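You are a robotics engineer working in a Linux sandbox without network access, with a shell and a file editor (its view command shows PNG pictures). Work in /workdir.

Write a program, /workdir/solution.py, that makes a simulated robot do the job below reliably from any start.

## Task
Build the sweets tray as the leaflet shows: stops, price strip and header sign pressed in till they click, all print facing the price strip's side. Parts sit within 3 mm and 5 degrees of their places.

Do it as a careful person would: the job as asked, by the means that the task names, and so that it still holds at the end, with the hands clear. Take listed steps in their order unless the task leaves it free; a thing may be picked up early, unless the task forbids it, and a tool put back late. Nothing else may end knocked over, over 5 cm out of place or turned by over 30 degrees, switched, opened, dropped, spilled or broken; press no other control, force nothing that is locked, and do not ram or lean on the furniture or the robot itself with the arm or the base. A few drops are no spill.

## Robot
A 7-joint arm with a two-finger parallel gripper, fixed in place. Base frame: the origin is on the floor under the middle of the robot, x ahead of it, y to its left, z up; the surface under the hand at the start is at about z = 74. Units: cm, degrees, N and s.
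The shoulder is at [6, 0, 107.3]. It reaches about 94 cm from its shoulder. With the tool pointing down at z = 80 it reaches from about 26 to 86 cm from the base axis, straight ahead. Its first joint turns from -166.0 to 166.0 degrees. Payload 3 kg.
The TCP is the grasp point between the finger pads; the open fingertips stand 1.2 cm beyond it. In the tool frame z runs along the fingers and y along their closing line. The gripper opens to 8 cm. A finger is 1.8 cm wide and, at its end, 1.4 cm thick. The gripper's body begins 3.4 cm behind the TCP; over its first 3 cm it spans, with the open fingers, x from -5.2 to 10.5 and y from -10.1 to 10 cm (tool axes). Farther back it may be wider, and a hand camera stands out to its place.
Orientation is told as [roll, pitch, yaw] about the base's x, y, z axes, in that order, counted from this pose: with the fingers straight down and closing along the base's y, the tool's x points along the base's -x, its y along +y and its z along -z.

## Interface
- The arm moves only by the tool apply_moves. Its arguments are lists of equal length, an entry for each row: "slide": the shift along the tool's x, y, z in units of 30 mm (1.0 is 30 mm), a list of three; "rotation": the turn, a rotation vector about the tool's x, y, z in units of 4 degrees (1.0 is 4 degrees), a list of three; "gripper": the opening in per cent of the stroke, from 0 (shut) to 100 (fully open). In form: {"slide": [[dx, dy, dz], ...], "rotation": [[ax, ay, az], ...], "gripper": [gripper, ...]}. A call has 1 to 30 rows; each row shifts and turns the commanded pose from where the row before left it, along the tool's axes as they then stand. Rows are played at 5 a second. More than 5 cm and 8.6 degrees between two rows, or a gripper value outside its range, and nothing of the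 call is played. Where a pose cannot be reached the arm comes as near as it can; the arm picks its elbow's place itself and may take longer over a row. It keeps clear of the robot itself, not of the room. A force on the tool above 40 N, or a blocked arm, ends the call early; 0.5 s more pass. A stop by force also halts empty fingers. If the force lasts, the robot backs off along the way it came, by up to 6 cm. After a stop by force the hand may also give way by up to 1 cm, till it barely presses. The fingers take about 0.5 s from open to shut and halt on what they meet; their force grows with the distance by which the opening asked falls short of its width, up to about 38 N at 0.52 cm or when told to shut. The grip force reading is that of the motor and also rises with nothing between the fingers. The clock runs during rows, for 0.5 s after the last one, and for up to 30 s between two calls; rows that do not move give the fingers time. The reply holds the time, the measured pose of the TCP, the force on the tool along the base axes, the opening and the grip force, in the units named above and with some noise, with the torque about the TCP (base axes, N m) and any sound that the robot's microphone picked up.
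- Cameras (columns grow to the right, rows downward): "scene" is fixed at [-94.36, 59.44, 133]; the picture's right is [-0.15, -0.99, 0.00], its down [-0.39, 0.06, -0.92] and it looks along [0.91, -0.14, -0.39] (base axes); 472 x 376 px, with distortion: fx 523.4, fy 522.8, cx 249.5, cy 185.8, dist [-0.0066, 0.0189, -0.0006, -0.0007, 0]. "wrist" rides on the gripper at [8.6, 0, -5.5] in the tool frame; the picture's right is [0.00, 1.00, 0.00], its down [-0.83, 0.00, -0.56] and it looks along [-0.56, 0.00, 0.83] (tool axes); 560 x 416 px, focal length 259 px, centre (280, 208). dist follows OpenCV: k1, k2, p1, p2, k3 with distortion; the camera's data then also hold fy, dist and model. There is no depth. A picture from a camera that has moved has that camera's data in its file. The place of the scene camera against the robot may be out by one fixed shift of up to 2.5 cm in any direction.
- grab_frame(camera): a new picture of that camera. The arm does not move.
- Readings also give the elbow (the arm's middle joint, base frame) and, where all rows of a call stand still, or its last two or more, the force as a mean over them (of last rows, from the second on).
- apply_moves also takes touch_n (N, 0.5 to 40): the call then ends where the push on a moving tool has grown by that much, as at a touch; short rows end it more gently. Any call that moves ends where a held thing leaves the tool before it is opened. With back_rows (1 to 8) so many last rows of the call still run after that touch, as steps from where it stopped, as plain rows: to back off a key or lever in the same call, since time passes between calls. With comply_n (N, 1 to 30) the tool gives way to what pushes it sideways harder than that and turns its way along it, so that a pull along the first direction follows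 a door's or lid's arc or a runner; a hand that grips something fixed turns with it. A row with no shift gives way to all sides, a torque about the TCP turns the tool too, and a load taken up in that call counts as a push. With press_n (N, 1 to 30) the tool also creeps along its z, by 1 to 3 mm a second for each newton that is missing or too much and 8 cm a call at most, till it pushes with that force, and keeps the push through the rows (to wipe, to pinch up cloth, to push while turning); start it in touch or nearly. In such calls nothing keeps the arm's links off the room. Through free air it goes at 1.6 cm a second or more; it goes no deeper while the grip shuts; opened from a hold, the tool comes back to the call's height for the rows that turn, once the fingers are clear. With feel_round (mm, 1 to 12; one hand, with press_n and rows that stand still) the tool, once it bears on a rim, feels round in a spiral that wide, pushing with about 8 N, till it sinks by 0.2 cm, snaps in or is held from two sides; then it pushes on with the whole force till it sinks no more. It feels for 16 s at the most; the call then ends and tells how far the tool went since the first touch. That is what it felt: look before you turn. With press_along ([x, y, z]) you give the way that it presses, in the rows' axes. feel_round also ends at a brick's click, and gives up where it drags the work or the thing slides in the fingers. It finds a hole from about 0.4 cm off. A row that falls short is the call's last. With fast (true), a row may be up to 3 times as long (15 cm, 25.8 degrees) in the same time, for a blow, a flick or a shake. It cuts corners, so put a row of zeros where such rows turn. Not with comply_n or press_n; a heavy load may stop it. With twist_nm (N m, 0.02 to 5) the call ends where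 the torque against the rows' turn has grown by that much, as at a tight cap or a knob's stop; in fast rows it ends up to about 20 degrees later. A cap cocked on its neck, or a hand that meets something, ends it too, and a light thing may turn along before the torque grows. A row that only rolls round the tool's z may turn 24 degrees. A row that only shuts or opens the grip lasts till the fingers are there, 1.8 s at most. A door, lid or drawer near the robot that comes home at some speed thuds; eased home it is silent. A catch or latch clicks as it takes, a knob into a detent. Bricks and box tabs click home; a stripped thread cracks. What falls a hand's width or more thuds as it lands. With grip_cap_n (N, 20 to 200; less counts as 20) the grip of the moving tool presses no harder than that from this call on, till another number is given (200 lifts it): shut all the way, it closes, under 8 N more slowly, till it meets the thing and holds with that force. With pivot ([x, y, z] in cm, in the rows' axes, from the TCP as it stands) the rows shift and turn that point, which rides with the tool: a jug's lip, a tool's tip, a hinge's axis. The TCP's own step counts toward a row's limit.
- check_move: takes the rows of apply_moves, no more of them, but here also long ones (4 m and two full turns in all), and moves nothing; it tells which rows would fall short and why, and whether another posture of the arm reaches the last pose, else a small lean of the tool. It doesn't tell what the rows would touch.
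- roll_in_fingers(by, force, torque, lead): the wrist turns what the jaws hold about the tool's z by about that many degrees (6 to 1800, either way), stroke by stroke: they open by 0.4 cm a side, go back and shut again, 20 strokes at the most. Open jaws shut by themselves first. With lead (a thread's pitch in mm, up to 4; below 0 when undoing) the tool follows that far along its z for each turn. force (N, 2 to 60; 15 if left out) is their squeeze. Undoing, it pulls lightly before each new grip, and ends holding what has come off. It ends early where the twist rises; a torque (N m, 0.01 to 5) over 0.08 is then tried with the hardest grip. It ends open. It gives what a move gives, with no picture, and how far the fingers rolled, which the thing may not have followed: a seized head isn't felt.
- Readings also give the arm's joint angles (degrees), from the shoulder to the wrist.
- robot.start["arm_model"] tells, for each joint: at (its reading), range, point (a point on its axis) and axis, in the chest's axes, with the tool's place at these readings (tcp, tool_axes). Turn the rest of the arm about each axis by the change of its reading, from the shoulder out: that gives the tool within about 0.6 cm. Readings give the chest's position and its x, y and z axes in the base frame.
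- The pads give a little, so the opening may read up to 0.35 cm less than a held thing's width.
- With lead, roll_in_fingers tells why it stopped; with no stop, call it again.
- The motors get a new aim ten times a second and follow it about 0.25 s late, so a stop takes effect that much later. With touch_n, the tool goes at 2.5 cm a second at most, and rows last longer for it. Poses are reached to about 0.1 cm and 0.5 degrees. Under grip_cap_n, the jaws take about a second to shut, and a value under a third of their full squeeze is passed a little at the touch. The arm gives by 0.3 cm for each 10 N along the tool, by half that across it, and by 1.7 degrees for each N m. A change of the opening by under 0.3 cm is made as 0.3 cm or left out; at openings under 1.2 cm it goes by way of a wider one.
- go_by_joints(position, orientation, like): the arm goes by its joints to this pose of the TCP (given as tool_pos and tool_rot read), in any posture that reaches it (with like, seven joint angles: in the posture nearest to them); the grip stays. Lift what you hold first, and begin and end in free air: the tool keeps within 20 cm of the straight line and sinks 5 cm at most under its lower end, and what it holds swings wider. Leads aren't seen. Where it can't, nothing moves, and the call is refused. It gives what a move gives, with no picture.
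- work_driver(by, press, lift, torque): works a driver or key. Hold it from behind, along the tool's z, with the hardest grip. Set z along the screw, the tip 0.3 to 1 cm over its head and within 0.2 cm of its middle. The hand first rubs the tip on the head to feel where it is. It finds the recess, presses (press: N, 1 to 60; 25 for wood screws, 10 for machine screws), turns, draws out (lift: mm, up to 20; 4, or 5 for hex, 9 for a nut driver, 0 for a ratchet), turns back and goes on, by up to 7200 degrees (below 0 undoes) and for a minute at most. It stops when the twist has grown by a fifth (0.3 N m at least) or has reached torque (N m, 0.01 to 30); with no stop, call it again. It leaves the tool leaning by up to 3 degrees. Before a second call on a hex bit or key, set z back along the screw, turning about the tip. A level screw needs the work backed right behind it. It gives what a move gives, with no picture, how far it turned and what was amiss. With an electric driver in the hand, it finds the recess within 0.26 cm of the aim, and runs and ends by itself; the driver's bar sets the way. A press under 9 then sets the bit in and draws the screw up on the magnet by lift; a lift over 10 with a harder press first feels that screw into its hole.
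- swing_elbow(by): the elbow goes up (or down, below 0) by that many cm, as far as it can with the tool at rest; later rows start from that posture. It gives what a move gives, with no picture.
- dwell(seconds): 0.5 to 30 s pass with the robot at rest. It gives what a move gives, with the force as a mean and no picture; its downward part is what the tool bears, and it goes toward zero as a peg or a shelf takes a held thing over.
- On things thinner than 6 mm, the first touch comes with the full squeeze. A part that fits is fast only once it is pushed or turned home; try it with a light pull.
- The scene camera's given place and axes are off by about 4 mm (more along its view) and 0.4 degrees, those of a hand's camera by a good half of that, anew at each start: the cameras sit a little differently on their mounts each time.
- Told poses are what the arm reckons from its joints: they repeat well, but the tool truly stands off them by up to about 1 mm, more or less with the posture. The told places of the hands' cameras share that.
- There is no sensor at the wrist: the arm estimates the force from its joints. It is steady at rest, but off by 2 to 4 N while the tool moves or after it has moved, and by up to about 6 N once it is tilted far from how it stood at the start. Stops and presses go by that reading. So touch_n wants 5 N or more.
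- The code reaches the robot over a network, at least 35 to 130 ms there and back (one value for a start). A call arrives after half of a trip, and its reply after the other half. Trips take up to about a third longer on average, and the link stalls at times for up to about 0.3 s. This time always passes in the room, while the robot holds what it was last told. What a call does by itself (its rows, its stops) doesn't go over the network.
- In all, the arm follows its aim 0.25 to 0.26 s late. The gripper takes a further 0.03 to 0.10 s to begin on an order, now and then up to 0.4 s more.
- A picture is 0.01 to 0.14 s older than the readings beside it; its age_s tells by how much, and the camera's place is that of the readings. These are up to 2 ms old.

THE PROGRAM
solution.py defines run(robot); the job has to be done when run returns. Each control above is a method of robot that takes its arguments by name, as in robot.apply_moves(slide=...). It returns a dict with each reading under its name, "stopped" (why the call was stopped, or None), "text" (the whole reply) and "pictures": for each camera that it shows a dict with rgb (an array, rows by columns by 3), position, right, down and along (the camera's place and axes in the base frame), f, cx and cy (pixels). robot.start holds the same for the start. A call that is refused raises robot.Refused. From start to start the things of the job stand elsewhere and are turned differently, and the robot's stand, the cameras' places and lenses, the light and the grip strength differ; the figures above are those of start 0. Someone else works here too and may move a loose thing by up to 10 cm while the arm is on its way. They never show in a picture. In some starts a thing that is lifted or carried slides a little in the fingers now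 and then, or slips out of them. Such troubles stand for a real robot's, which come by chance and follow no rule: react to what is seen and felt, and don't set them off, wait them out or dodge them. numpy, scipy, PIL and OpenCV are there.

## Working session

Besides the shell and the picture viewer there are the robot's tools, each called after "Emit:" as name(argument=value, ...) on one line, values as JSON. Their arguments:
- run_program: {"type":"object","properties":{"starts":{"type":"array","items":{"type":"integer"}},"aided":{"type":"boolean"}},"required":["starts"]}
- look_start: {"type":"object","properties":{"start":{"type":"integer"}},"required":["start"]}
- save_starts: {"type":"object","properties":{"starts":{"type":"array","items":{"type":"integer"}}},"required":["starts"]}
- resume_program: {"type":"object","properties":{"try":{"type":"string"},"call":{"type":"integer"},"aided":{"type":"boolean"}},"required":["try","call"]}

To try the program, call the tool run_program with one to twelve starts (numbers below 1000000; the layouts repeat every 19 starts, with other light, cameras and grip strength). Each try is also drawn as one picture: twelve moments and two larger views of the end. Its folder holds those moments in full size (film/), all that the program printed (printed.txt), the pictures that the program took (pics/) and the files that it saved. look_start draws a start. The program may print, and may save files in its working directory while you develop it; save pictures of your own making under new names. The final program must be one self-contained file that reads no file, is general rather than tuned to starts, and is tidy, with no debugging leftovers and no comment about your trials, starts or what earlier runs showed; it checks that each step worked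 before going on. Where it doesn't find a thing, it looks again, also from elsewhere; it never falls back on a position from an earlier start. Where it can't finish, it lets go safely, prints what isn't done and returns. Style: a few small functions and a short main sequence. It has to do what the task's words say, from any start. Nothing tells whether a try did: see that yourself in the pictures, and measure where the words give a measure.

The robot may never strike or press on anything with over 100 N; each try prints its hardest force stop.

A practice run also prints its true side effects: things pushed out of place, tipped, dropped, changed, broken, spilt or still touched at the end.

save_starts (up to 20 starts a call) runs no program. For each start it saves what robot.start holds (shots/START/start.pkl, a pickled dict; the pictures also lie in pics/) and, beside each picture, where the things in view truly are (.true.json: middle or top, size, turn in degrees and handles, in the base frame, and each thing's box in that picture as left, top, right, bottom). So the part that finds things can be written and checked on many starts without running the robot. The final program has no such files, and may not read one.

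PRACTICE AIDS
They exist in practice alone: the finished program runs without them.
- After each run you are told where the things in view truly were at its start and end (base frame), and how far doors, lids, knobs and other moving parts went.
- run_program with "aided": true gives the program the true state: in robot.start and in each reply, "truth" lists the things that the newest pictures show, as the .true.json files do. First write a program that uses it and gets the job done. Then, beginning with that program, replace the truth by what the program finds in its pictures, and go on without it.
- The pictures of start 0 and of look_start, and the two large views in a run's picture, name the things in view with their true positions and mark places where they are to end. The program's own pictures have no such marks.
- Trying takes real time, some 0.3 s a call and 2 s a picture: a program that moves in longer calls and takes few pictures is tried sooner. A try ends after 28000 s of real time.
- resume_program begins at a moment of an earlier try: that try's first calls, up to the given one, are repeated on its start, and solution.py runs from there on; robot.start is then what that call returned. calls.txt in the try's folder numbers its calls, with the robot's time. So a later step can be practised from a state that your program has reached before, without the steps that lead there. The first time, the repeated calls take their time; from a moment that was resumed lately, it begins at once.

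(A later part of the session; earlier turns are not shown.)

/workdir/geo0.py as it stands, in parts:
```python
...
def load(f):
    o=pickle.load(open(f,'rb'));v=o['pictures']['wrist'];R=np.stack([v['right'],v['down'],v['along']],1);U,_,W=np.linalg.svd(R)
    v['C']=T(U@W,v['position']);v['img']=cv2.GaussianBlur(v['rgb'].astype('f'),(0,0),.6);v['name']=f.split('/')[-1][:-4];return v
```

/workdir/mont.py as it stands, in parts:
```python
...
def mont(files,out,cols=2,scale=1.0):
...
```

View /workdir/v/a.png

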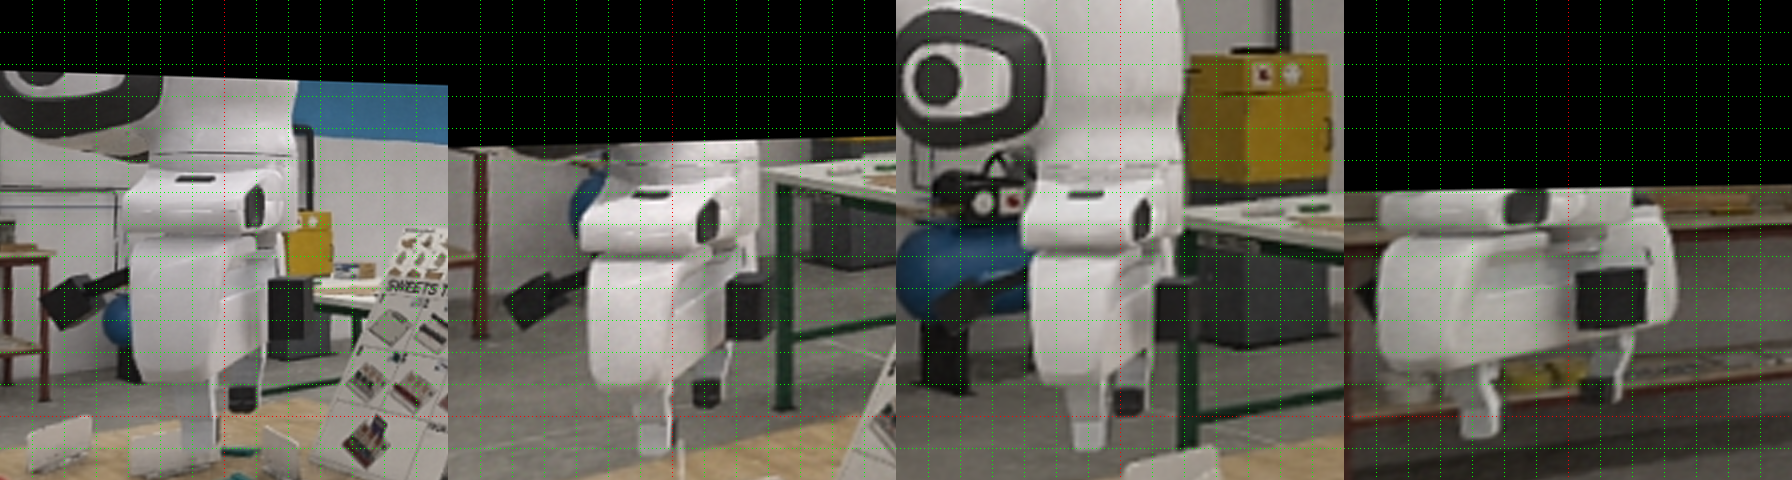

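```bash
cd /workdir && ls && cat lib0.py && cat geo0.py
```

```text
crop.py
fit.pkl
fit0.py
fit1.py
geo0.py
lib0.py
mont.py
ov.py
pics
runs
shots
solution.py
start0
v
import numpy as np, cv2, pickle, json, time
from scipy.spatial.transform import Rotation as Rot
R0=np.diag([-1.,1.,-1.])
def rpy2R(r): return Rot.from_euler('xyz',r,degrees=True).as_matrix()@R0
def R2rpy(R): return Rot.from_matrix(R@R0).as_euler('xyz',degrees=True)
CAMP=np.array([8.6,0,-5.5]); 
CAMR=np.array([[0,1,0],[-0.829,0,-0.559],[-0.559,0,0.829]]).T
def look_pose(cam,target,up=(0,0,1)):
    a=np.array(target,float)-cam; a/=np.linalg.norm(a)
    d=np.array(up,float); d=d-a*(a@d); d/=np.linalg.norm(d)
    r=np.cross(d,a)
    Rc=np.stack([r,d,a],1)
    U,_,V=np.linalg.svd(Rc@CAMR.T); R=U@V
    return np.array(cam)-R@CAMP,R
class Arm:
    def __init__(s,robot):
        s.r=robot; s.last=robot.start; s.p=np.array(robot.start['tool_pos']); s.R=rpy2R(robot.start['tool_rot']); s.g=100; s.n=0
    def rows(s,p,R,step=4.5,turn=8):
        rv=Rot.from_matrix(s.R.T@R).as_rotvec(); d=np.array(p)-s.p
        n=max(1,int(np.ceil(max(np.linalg.norm(d)/step,np.degrees(np.linalg.norm(rv))/turn))))
        S=[];T=[]
        for i in range(n):
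            Ri=s.R@Rot.from_rotvec(rv*i/n).as_matrix()
            S.append(list(map(float,Ri.T@d/n/3)));T.append(list(map(float,np.degrees(rv)/n/4)))
        return S,T
    def move(s,p,R=None,g=None,step=4.5,**k):
        R=s.R if R is None else R
        if g is not None: s.g=g
        S,T=s.rows(p,R,step)
        for i in range(0,len(S),30):
            s.last=s.r.apply_moves(slide=S[i:i+30],rotation=T[i:i+30],gripper=[s.g]*len(S[i:i+30]),**k)
        s.p=np.array(p,float);s.R=R
        err=np.linalg.norm(np.array(s.last['tool_pos'])-s.p)
        if err>0.3 or s.last['stopped']:
            print('ERR',err,s.last['text']); s.p=np.array(s.last['tool_pos']); s.R=rpy2R(s.last['tool_rot'])
        return s.last
    def snap(s,name):
        o=s.r.grab_frame(camera='wrist'); pickle.dump(o,open(name+'.pkl','wb')); cv2.imwrite(name+'.png',o['pictures']['wrist']['rgb'][...,::-1]); return o
def ray(c,u,v):
    return np.array(c['along'])+np.array(c['right'])*(u-c['cx'])/c['f']+np.array(c['down'])*(v-c['cy'])/c['f']
def hit(c,u,v,z):
    d=ray(c,u,v); p=np.array(c['position']); return p+d*(z-p[2])/d[2]
def orbit(A,t,az,el,d,name,safe=95,off=0):
    t=np.array(t,float);a,e=np.radians([az,el])
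    v=np.array([np.cos(a)*np.cos(e),np.sin(a)*np.cos(e),-np.sin(e)])
    e2=e-np.radians(off); v2=np.array([np.cos(a)*np.cos(e2),np.sin(a)*np.cos(e2),-np.sin(e2)])
    up=np.array([np.cos(a)*np.sin(e2),np.sin(a)*np.sin(e2),np.cos(e2)])
    c=t-v*d
    p,R=look_pose(c,c+v2,up)
    if A.p[2]<safe: A.move([A.p[0],A.p[1],safe])
    y0=R2rpy(A.R)[2]; y0=getattr(A,'yaw',y0)
    if abs(az-y0)>100:
        A.move((A.p+[p[0],p[1],max(safe,p[2])])/2,rpy2R([0,0,(az+y0)/2]))
    A.yaw=az
    A.move([p[0],p[1],max(safe,p[2])],R)
    A.move(p,R); A.r.dwell(seconds=0.5)
    o=A.snap(name); return o
class Kin:
    def __init__(s,start):
        m=start['arm_model']; o=np.array(start['chest position'])
        s.q0=np.radians(m['at']); s.lo,s.hi=np.radians(m['range']).T
        s.pt=np.array(m['point'])+o; s.ax=np.array(m['axis']); s.ax/=np.linalg.norm(s.ax,axis=1)[:,None]
        s.tcp=np.array(m['tcp'])+o; s.R=np.array(m['tool_axes']).T
    def fk(s,q):
        Rs=Rot.from_rotvec(s.ax*(q-s.q0)[:,None]).as_matrix(); R=np.eye(3);t=np.zeros(3);P=[];A=[]
        for Ri,p,a in zip(Rs,s.pt,s.ax):
            P.append(R@p+t);A.append(R@a); t=t+R@(p-Ri@p); R=R@Ri
        return R@s.tcp+t,R@s.R,np.array(P),np.array(A)
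    def ik(s,p,R):
        az=np.arctan2(p[1],p[0]-6); yaw=np.arctan2(-R[1,1]*0-R[0,1],R[1,1])
        q7=(az-yaw+np.radians(225))%(2*np.pi)-np.radians(225)
        q=np.array([az,0.4,0,1.9,0,0.8,q7])
        for i in range(60):
            tp,tR,P,A=s.fk(q); e=np.r_[(p-tp)/30,Rot.from_matrix(R@tR.T).as_rotvec()]
            if np.abs(e).max()<1e-3: return np.degrees(q)
            J=np.c_[np.cross(A,tp-P)/30,A].T; W=np.array([1,1,.3,1,1,1,1]); J=J*W
            dq=W*(J.T@np.linalg.solve(J@J.T+1e-3*np.eye(6),e)); q=np.clip(q+dq*min(1,0.4/np.abs(dq).max()),s.lo,s.hi)
        return None
def orbit2(A,t,az,el,d,name,safe=97,off=8):
    t=np.array(t,float);a,e=np.radians([az,el])
    v=np.array([np.cos(a)*np.cos(e),np.sin(a)*np.cos(e),-np.sin(e)])
    e2=e-np.radians(off); v2=np.array([np.cos(a)*np.cos(e2),np.sin(a)*np.cos(e2),-np.sin(e2)])
    up=np.array([np.cos(a)*np.sin(e2),np.sin(a)*np.sin(e2),np.cos(e2)])
    c=t-v*d
    p,R=look_pose(c,c+v2,up)
    K=Kin(A.r.start); hi=np.array([p[0],p[1],max(safe,p[2])])
    q=K.ik(hi,R); q2=K.ik(p,R)
    if q is None or q2 is None: print(name,'no ik'); return
    if A.p[2]<safe: A.move([A.p[0],A.p[1],safe])
    try: o=A.r.go_by_joints(position=list(map(float,hi)),orientation=list(map(float,R2rpy(R))),like=list(map(float,q)))
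    except Exception as e: print(name,e); return
    A.p=np.array(o['tool_pos']);A.R=rpy2R(o['tool_rot'])
    A.move(p,R); A.r.dwell(seconds=0.5)
    o=A.snap(name); print(name,np.round(q2),A.last['joint angles']); return o
import numpy as np, cv2, pickle, glob
from scipy.spatial import ConvexHull
from scipy.spatial.transform import Rotation as Rot
def box(x0,x1,y0,y1,z0,z1): return np.array([[x,y,z] for x in(x0,x1) for y in(y0,y1) for z in(z0,z1)],float)
def cbox(w,d,z0,z1,x=0,y=0): return box(x-w/2,x+w/2,y-d/2,y+d/2,z0,z1)
def foot(w,d,z0,z1,c,h): return np.r_[cbox(w,d,z0+h,z1),cbox(w-2*c,d-2*c,z0,z0)[::2]]
def ring(r,n=12): a=(np.arange(n)+.5)*2*np.pi/n; return r*np.c_[np.cos(a),np.sin(a)]
def plate(w,t,z0,z1,r,r2=None):
    r2=r if r2 is None else r2
    a=np.linspace(0,np.pi/2,5)
    pts=[(w/2,z0),(-w/2,z0)]+[(w/2-r+r*np.cos(b),z1-r+r*np.sin(b)) for b in a]+[(-w/2+r2-r2*np.cos(b),z1-r2+r2*np.sin(b)) for b in a]
    return np.array([[x,y,z] for x,z in pts for y in(-t/2,t/2)])
def rbox(w,d,z0,z1,r,x=0,y=0):
    V=[]
    for sx in(-1,1):
     for sy in(-1,1):
      for sz in(-1,1):
        c=np.array([x+sx*(w/2-r),y+sy*(d/2-r),(z0+z1)/2+sz*((z1-z0)/2-r)]);s=np.array([sx,sy,sz])
        for k in np.eye(3): V.append(c+r*s*k)
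    return np.array(V)
def loop(P,n): return [(P[i],P[(i+1)%len(P)],n) for i in range(len(P))]
def hole(x,y,z,r): return loop(np.c_[ring(r)+[x,y],np.full(12,z)],(0,0,1))
def comb(D,y0,y1):
    p=D['pitch'];a=D['nw']/2;b=D['nn']/2;L=12.8
    xs=[-L,-1.5*p-b,-1.5*p+b,-p-a,-p+a,-.5*p-b,-.5*p+b,-a,a,.5*p-b,.5*p+b,p-a,p+a,1.5*p-b,1.5*p+b,L]
    return [box(-L,L,y0,y1,0,D['floor'])]+[box(xs[i],xs[i+1],y0,y1,D['floor'],D['rail_h']) for i in range(0,16,2)]
def slotted(y0,y1,yc,w,d,fl,h,p):
    xs=[-12.8,-p-w/2,-p+w/2,-w/2,w/2,p-w/2,p+w/2,12.8]
    return [box(-12.8,12.8,y0,yc-d/2,0,h),box(-12.8,12.8,yc+d/2,y1,0,h),box(-12.8,12.8,yc-d/2,yc+d/2,0,fl)]+[box(xs[i],xs[i+1],yc-d/2,yc+d/2,fl,h) for i in range(0,8,2)]
D0=dict(base_z0=.3,dv_fc=.3,dv_fch=.3,pu_kc=.2,pu_kch=.2,ss_f=.4,ts_f=.6,hd_r=.15,hd_ch=.2,dv_ch=.15,pu_ch=.15,base_h=1.5,base_r=.1,pin_x=11.9,pin_y0=-9.7,pin_y1=-5.2,pin_y2=5.8,pin_r=.3,pin_s=1.25,pin_h=1.6,pin_t=.1,sock_w=12.1,sock_d=2.5,sock_y=9.1,sock_t=.45,sock_h=1.2,
 pitch=7.,nw=2.5,nn=.7,floor=.8,rail_h=1.6,hole_r=.35,hole_x=11.9,narrow_w=2.,wide_w=4.1,wide_n=2.,wide_hy=1.05,ss_y=-.95,ss_w=5.1,ss_d=1.3,
 strip_w=2.2,strip_h=1.8,ts_w=4.7,ts_d=1.3,
 pu_w=2.4,pu_z0=.8,pu_z1=1.6,pu_kl=8.7,pu_kw=2.2,pu_py=3.,pu_pt=.6,pu_pz=1.6,pu_r=.15,pu_cy=4.3,pu_cz=2.6,pu_cr=1.,pu_cw=1.5,pu_bw=1.25,pu_b0=-5.9,pu_c=.1,
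 dv_fl=8.7,dv_fh=.45,dv_z0=.8,dv_z1=1.6,dv_t=.6,dv_p=.35,dv_r=.9,dv_r2=.9,dv_c=.1,dv_l=12.8,dv_h=6.2,dv_fw=2.,
 st_h=1.25,st_t=.4,st_r=.8,st_c=.15,st_ch=.2,st_w=5.,st_pw=5.,st_H=4.6,
 tg_c=.15,tg_ch=.2,tg_lw=4.2,tg_l0=1.1,tg_l1=3.4,tg_w=4.6,tg_d=1.2,tg_h=3.6,
 hd_w=12.,hd_d=2.4,hd_f=1.2,hd_t=.5,hd_h=10.5,hd_lw=11.2,hd_l0=6.,hd_l1=10.,hd_c=.15,hd_pw=12.)
def models(D):
    g=type('G',(),D);M={}
    h=g.base_h;w,d,t=g.sock_w/2,g.sock_d/2,g.sock_t;y=g.sock_y;top=h+g.sock_h
    pins=[np.concatenate([np.c_[ring(r)+[s*g.pin_x,py],np.full(12,z)] for r,z in((g.pin_r,h),(g.pin_r,h+g.pin_s),(g.pin_t,h+g.pin_h))]) for s in(-1,1) for py in(g.pin_y0,g.pin_y1,g.pin_y2)]
    M['base']=([rbox(27,22,g.base_z0,h,g.base_r),box(-w-t,w+t,y-d-t,y-d,h,top),box(-w-t,w+t,y+d,y+d+t,h,top),box(-w-t,-w,y-d,y+d,h,top),box(w,w+t,y-d,y+d,h,top)]+pins,[])
    M['narrow']=(comb(D,-g.narrow_w/2,g.narrow_w/2),hole(g.hole_x,0,g.rail_h,g.hole_r)+hole(-g.hole_x,0,g.rail_h,g.hole_r))
    e=g.wide_w/2
    fl=lambda w,d,y,z: sum([loop(np.array([[x+a*(w/2-.01),y+b*(d/2-.01),z] for a,b in((1,1),(1,-1),(-1,-1),(-1,1))]),(0,0,1)) for x in(-7,0,7)],[])
    M['wide']=(comb(D,e-g.wide_n,e)+slotted(-e,e-g.wide_n,g.ss_y,g.ss_w,g.ss_d,.1,g.rail_h,g.pitch),hole(g.hole_x,g.wide_hy,g.rail_h,g.hole_r)+hole(-g.hole_x,g.wide_hy,g.rail_h,g.hole_r)+fl(g.ss_w,g.ss_d,g.ss_y,g.ss_f))
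    M['strip']=(slotted(-g.strip_w/2,g.strip_w/2,0,g.ts_w,g.ts_d,.1,g.strip_h,g.pitch),hole(g.hole_x,0,g.strip_h,g.hole_r)+hole(-g.hole_x,0,g.strip_h,g.hole_r)+fl(g.ts_w,g.ts_d,0,g.ts_f))
    coil=np.array([[s*g.pu_cw/2,g.pu_cy+a,g.pu_cz+b] for a,b in ring(g.pu_cr,16) for s in(-1,1)])
    b=g.pu_bw/2;z=g.pu_z1
    M['pusher']=([foot(g.pu_w,12.8,g.pu_z0,z,g.pu_c,g.pu_ch),foot(g.pu_kw,g.pu_kl,0,g.pu_z0,g.pu_kc,g.pu_kch),rbox(4,g.pu_pt,g.pu_pz,5.8,g.pu_r,0,g.pu_py),coil],loop(np.array([[b,2.6,z],[b,g.pu_b0,z],[-b,g.pu_b0,z],[-b,2.6,z]]),(0,0,1))[:3])
    M['divider']=([foot(g.dv_fw,g.dv_fl,0,g.dv_fh,g.dv_fc,g.dv_fch),foot(g.dv_t,g.dv_l,g.dv_z0,g.dv_z1,g.dv_c,g.dv_ch),plate(g.dv_l,g.dv_p,g.dv_z1,g.dv_h,g.dv_r,g.dv_r2)[:,[1,0,2]]],[])
    M['stop']=([foot(g.st_w,1.2,0,g.st_h,g.st_c,g.st_ch),plate(g.st_pw,g.st_t,g.st_h,g.st_H,g.st_r)],[])
    lab=lambda w,y,a,b: loop(np.array([[-w/2,y,a],[w/2,y,a],[w/2,y,b],[-w/2,y,b]]),(0,-1,0))
    M['tag']=([foot(g.tg_w,g.tg_d,0,g.tg_h,g.tg_c,g.tg_ch)],lab(g.tg_lw,-g.tg_d/2,g.tg_l0,g.tg_l1))
    M['header']=([foot(g.hd_w,g.hd_d,0,g.hd_f,g.hd_c,g.hd_ch),rbox(g.hd_pw,g.hd_t,g.hd_f-.2,g.hd_h,g.hd_r)],lab(g.hd_lw,-g.hd_t/2,g.hd_l0,g.hd_l1))
    return M
def hull(V):
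    E=ConvexHull(V).equations; E=E[np.unique(np.round(E,5)+0.0,axis=0,return_index=True)[1]]
    on=np.abs(V@E[:,:3].T+E[:,3])<1e-6; ed=[]
    for i in range(len(E)):
        for j in range(i):
            k=np.flatnonzero(on[:,i]&on[:,j])
            if len(k)>=2:
                s=V[k]@np.cross(E[i,:3],E[j,:3]); a,b=k[s.argmin()],k[s.argmax()]
                if np.linalg.norm(V[a]-V[b])>0.05: ed.append((a,b,i,j))
    return E,ed
class Shape:
    def __init__(s,pieces,marks,step=.3):
        s.planes=[];off=0;S=[]
        for V in pieces:
            E,ed=hull(V);s.planes.append(E)
            S+=[(off+a,off+b,E[i,:3],E[j,:3]) for a,b,i,j in ed]; off+=len(V)
        for k,(a,b,n) in enumerate(marks): S.append((off+2*k,off+2*k+1,np.array(n,float),np.array(n,float)))
        V=s.verts(pieces,marks); A=[];B=[];F=[];N1=[];N2=[]
        for a,b,n1,n2 in S:
            n=max(1,int(np.linalg.norm(V[a]-V[b])/step))
            for f in (np.arange(n)+.5)/n: A.append(a);B.append(b);F.append(f);N1.append(n1);N2.append(n2)
        A,B,F,N1,N2=map(np.array,(A,B,F,N1,N2));P=V[A]+(V[B]-V[A])*F[:,None];c=(N1*N2).sum(1)[:,None]
        keep=np.ones(len(P),bool)
        for q in (P+.02*N1-.03*(N2-c*N1),P+.02*N2-.03*(N1-c*N2),P+.02*(N1+N2)):
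            for E in s.planes: keep&=~((q@E[:,:3].T+E[:,3]).max(1)<1e-6)
        s.A,s.B,s.F,s.n1,s.n2=[x[keep] for x in(A,B,F,N1,N2)];s.set(V); c=c[keep,0]; s.sharp=(c<.3)|(c>.9999); s.V=V
    def verts(s,pieces,marks): return np.concatenate(pieces+[np.array([a,b]) for a,b,n in marks])
    def pts(s,V): return V[s.A]+(V[s.B]-V[s.A])*s.F[:,None]
    def set(s,V): s.p=s.pts(V);t=V[s.B]-V[s.A];s.t=t/np.linalg.norm(t,axis=1)[:,None]
def T(R=np.eye(3),p=(0,0,0)): M=np.eye(4);M[:3,:3]=R;M[:3,3]=p;return M
def Rz(a): return Rot.from_euler('z',a,degrees=True).as_matrix()
def ap(M,P): return P@M[:3,:3].T+M[:3,3]
def ex(v): return T(Rot.from_rotvec(v[3:]).as_matrix(),v[:3])
def blocked(shape,M,c,P):
    I=np.linalg.inv(M);c=ap(I,c);d=ap(I,P)-c;out=np.zeros(len(P),bool)
    for E in shape.planes:
        a=E[:,:3]@c+E[:,3];b=d@E[:,:3].T
        with np.errstate(all='ignore'): t=-a/b
        out|=np.where(b<0,t,0).max(1)<np.minimum(np.where(b>0,t,1).min(1),1)
    return out
def proj(v,C,P):
    q=(P-C[:3,3])@C[:3,:3]; return q[:,:2]/np.maximum(q[:,2:],.1)*v['f']+[v['cx']-.5,v['cy']-.5],q[:,2]
def visible(v,C,sh,M,others):
    c=C[:3,3];cl=ap(np.linalg.inv(M),c);w=cl-sh.p;w/=np.linalg.norm(w,axis=1)[:,None];f1=(w*sh.n1).sum(1);f2=(w*sh.n2).sum(1)
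    ok=((f1>0)!=(f2>0))|(sh.sharp&(f1>0)&(f2>0))
    P=ap(M,sh.p);uv,z=proj(v,C,P);ok&=(z>3)&(uv[:,0]>6)&(uv[:,0]<553)&(uv[:,1]>6)&(uv[:,1]<409)
    i=np.flatnonzero(ok);Q=ap(M,sh.p[i]+.02*(sh.n1[i]+sh.n2[i]))
    if len(i)==0: return i
    b=np.zeros(len(i),bool)
    for s2,M2 in others: b|=blocked(s2,M2,c,Q)
    return i[~b]
def normals(v,C,P,Tn):
    uv=proj(v,C,P)[0];t=proj(v,C,P+.01*Tn)[0]-uv;t/=np.linalg.norm(t,axis=1)[:,None]+1e-12;return uv,t,np.c_[-t[:,1],t[:,0]]
def search(img,uv,t,n,R):
    s=np.arange(-R-1,R+1.01,.25);pr=0
    for k in(-1,0,1):
        X=(uv+k*t)[:,None]+s[None,:,None]*n[:,None];pr=pr+cv2.remap(img,X[...,0].astype('f'),X[...,1].astype('f'),cv2.INTER_CUBIC)/3
    g=np.linalg.norm(pr[:,4:]-pr[:,:-4],axis=2);s=s[2:-2]
    pk=(g[:,1:-1]>=g[:,2:])&(g[:,1:-1]>g[:,:-2]);sc=pk*g[:,1:-1]*np.exp(-.5*(s[1:-1]/(.6*R))**2);j=sc.argmax(1)+1;r=np.arange(len(j))
    a,b,c=g[r,j-1],g[r,j],g[r,j+1]
    return s[j]+.125*(a-c)/np.minimum(a-2*b+c,-1e-6),b*pk[r,j-1]
def load(f):
    o=pickle.load(open(f,'rb'));v=o['pictures']['wrist'];R=np.stack([v['right'],v['down'],v['along']],1);U,_,W=np.linalg.svd(R)
    v['C']=T(U@W,v['position']);v['img']=cv2.GaussianBlur(v['rgb'].astype('f'),(0,0),.6);v['name']=f.split('/')[-1][:-4];return v
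```

View /workdir/start0/pics/000_scene.png

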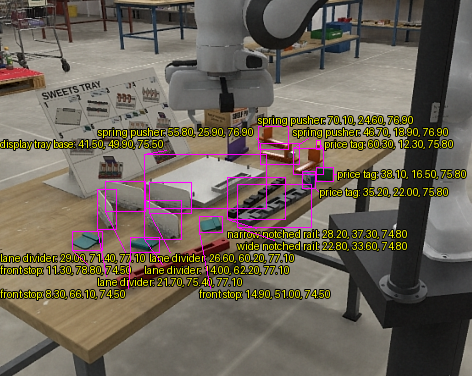

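```bash
cd /workdir && python -c "
import pickle,json,numpy as np
F=pickle.load(open('fit.pkl','rb'));print(type(F),len(F));print({k:round(float(v),2) for k,v in F[0].items()})
"; ls shots/0 shots/0/pics; python -c "
import json
t=json.load(open('/workdir/shots/0/pics/000_scene.true.json'));print(json.dumps(t)[:1500])"; python - <<'E'
import pickle
s=pickle.load(open('/workdir/shots/0/start.pkl','rb'))
for k,v in s.items():
    if k!='pictures': print(k,':',str(v)[:900])
print({k:(v if k!='rgb' else v.shape) for k,v in s['pictures']['wrist'].items()})
E
ls v | head -50; ls runs/003_start18 runs/004_start18
```

```text
<class 'tuple'> 4
{'base_z0': 0.3, 'dv_fc': 0.5, 'dv_fch': 0.24, 'pu_kc': 0.11, 'pu_kch': 0.11, 'ss_f': 0.49, 'ts_f': 0.56, 'hd_r': 0.09, 'hd_ch': 0.24, 'dv_ch': 0.27, 'pu_ch': 0.23, 'base_h': 1.76, 'base_r': 0.1, 'pin_x': 11.91, 'pin_y0': -9.61, 'pin_y1': -5.11, 'pin_y2': 5.91, 'pin_r': 0.29, 'pin_s': 1.0, 'pin_h': 1.31, 'pin_t': 0.13, 'sock_w': 12.15, 'sock_d': 2.52, 'sock_y': 9.12, 'sock_t': 0.44, 'sock_h': 1.19, 'pitch': 7.01, 'nw': 2.51, 'nn': 0.7, 'floor': 0.7, 'rail_h': 1.56, 'hole_r': 0.35, 'hole_x': 11.91, 'narrow_w': 1.98, 'wide_w': 4.08, 'wide_n': 2.0, 'wide_hy': 1.05, 'ss_y': -1.0, 'ss_w': 5.11, 'ss_d': 1.31, 'strip_w': 2.19, 'strip_h': 1.76, 'ts_w': 4.68, 'ts_d': 1.29, 'pu_w': 2.42, 'pu_z0': 0.85, 'pu_z1': 1.69, 'pu_kl': 8.89, 'pu_kw': 2.22, 'pu_py': 3.0, 'pu_pt': 0.56, 'pu_pz': 1.66, 'pu_r': 0.16, 'pu_cy': 4.36, 'pu_cz': 2.69, 'pu_cr': 0.91, 'pu_cw': 1.6, 'pu_bw': 1.24, 'pu_b0': -5.82, 'pu_c': 0.13, 'dv_fl': 8.88, 'dv_fh': 0.78, 'dv_z0': 0.78, 'dv_z1': 1.79, 'dv_t': 0.62, 'dv_p': 0.29, 'dv_r': 1.16, 'dv_r2': 1.05, 'dv_c': 0.21, 'dv_l': 12.81, 'dv_h': 6.17, 'dv_fw': 2.02, 'st_h': 1.39, 'st_t': 0.33, 'st_r': 0.76, 'st_c': 0.21, 'st_ch': 0.25, 'st_w':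 4.99, 'st_pw': 4.97, 'st_H': 4.58, 'tg_c': 0.23, 'tg_ch': 0.24, 'tg_lw': 4.14, 'tg_l0': 0.95, 'tg_l1': 3.46, 'tg_w': 4.58, 'tg_d': 1.2, 'tg_h': 3.59, 'hd_w': 11.98, 'hd_d': 2.39, 'hd_f': 1.37, 'hd_t': 0.43, 'hd_h': 10.46, 'hd_lw': 11.25, 'hd_l0': 5.85, 'hd_l1': 10.12, 'hd_c': 0.21, 'hd_pw': 11.93}
shots/0:
pics
start.pkl

shots/0/pics:
000_scene.json
000_scene.png
000_scene.true.json
000_wrist.json
000_wrist.png
000_wrist.true.json
{"time_s": 0.0, "things": [{"name": "display tray base", "centre": [41.5, 49.9, 75.5], "size": [27.0, 22.0, 3.1], "yaw": 135.0, "tilt": 0, "foot_top_z": [74.0, 77.1], "box": [144, 154, 266, 208]}, {"name": "narrow notched rail", "centre": [28.2, 37.3, 74.8], "size": [25.6, 2.0, 1.6], "yaw": -41.0, "tilt": 0, "foot_top_z": [74.0, 75.6], "box": [227, 177, 285, 219]}, {"name": "wide notched rail", "centre": [22.8, 33.6, 74.8], "size": [25.6, 4.1, 1.6], "yaw": 131.0, "tilt": 0, "foot_top_z": [74.0, 75.6], "box": [237, 184, 311, 227]}, {"name": "lane divider", "centre": [26.6, 60.2, 77.1], "size": [2.0, 12.8, 6.2], "yaw": -39.0, "tilt": 0, "foot_top_z": [74.0, 80.2], "box": [149, 182, 191, 213]}, {"name": "lane divider", "centre": [29.0, 71.4, 77.1], "size": [2.0, 12.8, 6.2], "yaw": -38.0, "tilt": 0, "foot_top_z": [74.0, 80.2], "box": [105, 181, 145, 211]}, {"name": "lane divider", "centre": [14.0, 62.2, 77.1], "size": [2.0, 12.8, 6.2], "yaw": 126.0, "tilt": 0, "foot_top_z": [74.0, 80.2], "box": [144, 200, 181, 239]}, {"name": "lane divider", "centre": [21.7, 75.4, 77.1], "size": [2.0, 12.8, 6.2], "yaw": 111.0, "tilt": 0, "foot_top_z": [74.0, 80.2], "box": [97, 189, 116, 229]}, {"name": "spring pusher", "centre": [46.7, 18.9, 76.9], "size": [4.0, 12.8, 5.8], "yaw": -137.0, "tilt": 0, "foot_top_z": [74.0, 79.8], "box": [293, 148, 323, 174]}, {"name":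 "price tag", "centre": [60.3, 12.3, 75.8], "size": [4.6, 1.2, 3.6], "yaw": -18.0, "tilt": 0, "foot_top_z": [74.0, 77.6], "box": [316,
stopped : None
text : t: 0.0
tool_pos: [4.04, 48.86, 102.19]
tool_rot: [-0.1, 0.1, -0.1]
contact_force: [0.0, 0.0, 0.0]
moment: [0.0, 0.0, 0.0]
width: 8.0
grip_force: 0.0
joint angles: [63.6, -7.4, 28.2, 133.9, 4.6, 52.9, 89.0]
elbow: [3.9, 4.49, 139.59]
chest position: [0.02, 0.02, 107.29]
chest axes: [[1.0, 0.0004, 0.0], [-0.0004, 1.0, 0.0], [0.0, 0.0, 1.0]]
t : 0.0
tool_pos : [4.04, 48.86, 102.19]
tool_rot : [-0.1, 0.1, -0.1]
contact_force : [0.0, 0.0, 0.0]
moment : [0.0, 0.0, 0.0]
width : 8.0
grip_force : 0.0
joint angles : [63.6, -7.4, 28.2, 133.9, 4.6, 52.9, 89.0]
elbow : [3.9, 4.49, 139.59]
chest position : [0.02, 0.02, 107.29]
chest axes : [[1.0, 0.0004, 0.0], [-0.0004, 1.0, 0.0], [0.0, 0.0, 1.0]]
arm_model : {'at': [63.61, -7.45, 28.2, 133.87, 4.56, 52.86, 88.99], 'range': [[-164.0, 164.0], [-99.0, 99.0], [-164.0, 164.0], [6.0, 174.0], [-164.0, 164.0], [-33.0, 179.0], [-209.0, 119.0]], 'point': [[6.0, 0.0, 0.0], [6.0, 0.0, 0.0], [4.18, -3.67, 31.33], [3.89, 4.52, 32.28], [3.92, 40.08, 15.6], [3.92, 40.08, 15.6], [4.07, 48.87, 4.89]], 'axis': [[0.0, 0.0, 1.0], [-0.8958, 0.4445, 0.0], [-0.0576, -0.1161, 0.9916], [-0.9977, -0.028, -0.0612], [0.0148, 0.7962, -0.6049], [-0.9998, 0.0202, 0.0021], [-0.0021, -0.0013, -1.0]], 'slides': [False, False, False, False, False, False, False], 'tcp': [4.05, 48.85, -5.11], 'tool_axes': [[-1.0, 0.0025, 0.0021], [0.0025, 1.0, -0.0014], [-0.0021, -0.0013, -1.0]]}
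{'position': array([ -4.48,  48.86, 107.74]), 'right': array([ 1.4e-03,  1.0e+00, -7.0e-04]), 'down': array([ 8.286e-01, -8.000e-04,  5.599e-01]), 'along': array([ 0.5599, -0.0013, -0.8286]), 'f': 258.7, 'cx': 280.0, 'cy': 208.0, 'age_s': 0.025, 'rgb': (416, 560, 3)}
a.png
b.png
c.png
runs/003_start18:
all.pkl
all.png
calls.txt
film
film.png
pics
printed.txt
r0_0.pkl
r0_0.png
r0_1.pkl
r0_1.png
r0_2.pkl
r0_2.png
r0_3.pkl
r0_3.png
r1_0.pkl
r1_0.png
r1_1.pkl
r1_1.png
r1_2.pkl
r1_2.png
r1_3.pkl
r1_3.png
r2_0.pkl
r2_0.png
r2_1.pkl
r2_1.png
solution.py

runs/004_start18:
base_a.pkl
base_a.png
base_pins.pkl
base_pins.png
base_sock.pkl
base_sock.png
base_sock_top.pkl
base_sock_top.png
base_top.pkl
base_top.png
calls.txt
div_e1.pkl
div_e1.png
div_e2.pkl
div_e2.png
div_side.pkl
div_side.png
div_top.pkl
div_top.png
film
film.png
head_a.pkl
head_a.png
head_top.pkl
head_top.png
narrow_a.pkl
narrow_a.png
narrow_top.pkl
narrow_top.png
pics
printed.txt
push_e1.pkl
push_e1.png
push_e2.pkl
push_e2.png
push_side.pkl
push_side.png
push_top.pkl
push_top.png
rails_end.pkl
rails_end.png
rails_top.pkl
rails_top.png
solution.py
stop_a.pkl
stop_a.png
stop_b.pkl
stop_b.png
stop_top.pkl
stop_top.png
strip_a.pkl
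strip_a.png
strip_top.pkl
strip_top.png
tag_a.pkl
tag_a.png
tag_b.pkl
tag_b.png
tag_top.pkl
tag_top.png
wide_b.pkl
wide_b.png
wide_top.pkl
wide_top.png
```

View /workdir/start0/pics/000_wrist.png

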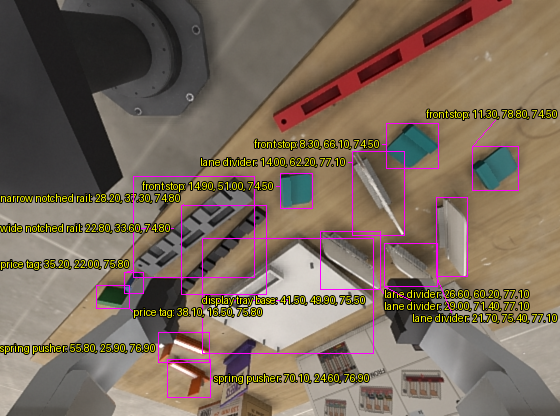

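```bash
cd /workdir && cat mont.py crop.py && cat > lay.py <<'E'
import json,glob,numpy as np,cv2
from mont import mont
col={'display tray base':(200,200,200),'narrow notched rail':(0,0,0),'wide notched rail':(90,90,90),'lane divider':(255,0,255),'spring pusher':(0,140,255),'price tag':(0,200,0),'front stop':(160,160,0)}
def things(s):
    out=[]
    for f in glob.glob(f'shots/{s}/pics/*.true.json'):
        for t in json.load(open(f))['things']:
            if not any(t['name']==u['name'] and np.allclose(t.get('centre',0),u.get('centre',1),atol=.3) for u in out): out.append(t)
    return out
if __name__=='__main__':
    ims=[];names=set()
    for s in range(19):
        im=np.full((400,400,3),255,np.uint8);k=2.4
        px=lambda x,y:(int((105-y)*k),int((125-x)*k))
        cv2.circle(im,px(6,0),int(80*k),(220,220,255));cv2.circle(im,px(6,0),int(30*k),(220,220,255))
        for t in things(s):
            names.add(t['name'])
            if 'centre' not in t: continue
            a=np.radians(t.get('yaw',0));w,d=t['size'][:2];R=np.array([[np.cos(a),-np.sin(a)],[np.sin(a),np.cos(a)]])
            P=np.array([[-w,-d],[w,-d],[w,d],[-w,d]])/2@R.T+t['centre'][:2]
            cv2.polylines(im,[np.array([px(*p) for p in P])],True,col.get(t['name'],(0,0,255)),1)
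        cv2.putText(im,str(s),(5,20),0,.7,(0,0,0),2);ims.append(im)
    print(names)
    mont(ims,'v/a.png',5,1)
E
python lay.py
```

```text
import sys,cv2,numpy as np
def mont(files,out,cols=2,scale=1.0):
    ims=[cv2.imread(f) if isinstance(f,str) else f for f in files]
    ims=[cv2.resize(i,None,fx=scale,fy=scale,interpolation=cv2.INTER_CUBIC) for i in ims]
    h=max(i.shape[0] for i in ims);w=max(i.shape[1] for i in ims)
    rows=(len(ims)+cols-1)//cols
    M=np.zeros((rows*h,cols*w,3),np.uint8)
    for k,i in enumerate(ims):
        M[k//cols*h:k//cols*h+i.shape[0],k%cols*w:k%cols*w+i.shape[1]]=i
        if isinstance(files[k],str): cv2.putText(M,files[k][-28:],(k%cols*w+3,k//cols*h+12),0,0.4,(0,255,255),1)
    cv2.imwrite(out,M)
if __name__=='__main__':
    mont(sys.argv[4:],sys.argv[1],int(sys.argv[2]),float(sys.argv[3]))
import cv2,sys,numpy as np
from mont import mont
def crop(run,names,out,cols,scale,box=(0,0,560,300),gain=1.0):
    L=[]
    for n in names:
        i=cv2.imread(f'{run}/{n}.png')[box[1]:box[3],box[0]:box[2]][::-1,::-1].copy()
        i=np.clip(255*(i/255.)**(1/gain),0,255).astype(np.uint8)
        cv2.putText(i,n,(2,10),0,0.35,(0,255,255),1);L.append(i)
    mont(L,out,cols,scale)
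{'lane divider', 'front stop', 'spring pusher', 'display tray base', 'price strip', 'price tag', 'wide notched rail', 'narrow notched rail'}
```

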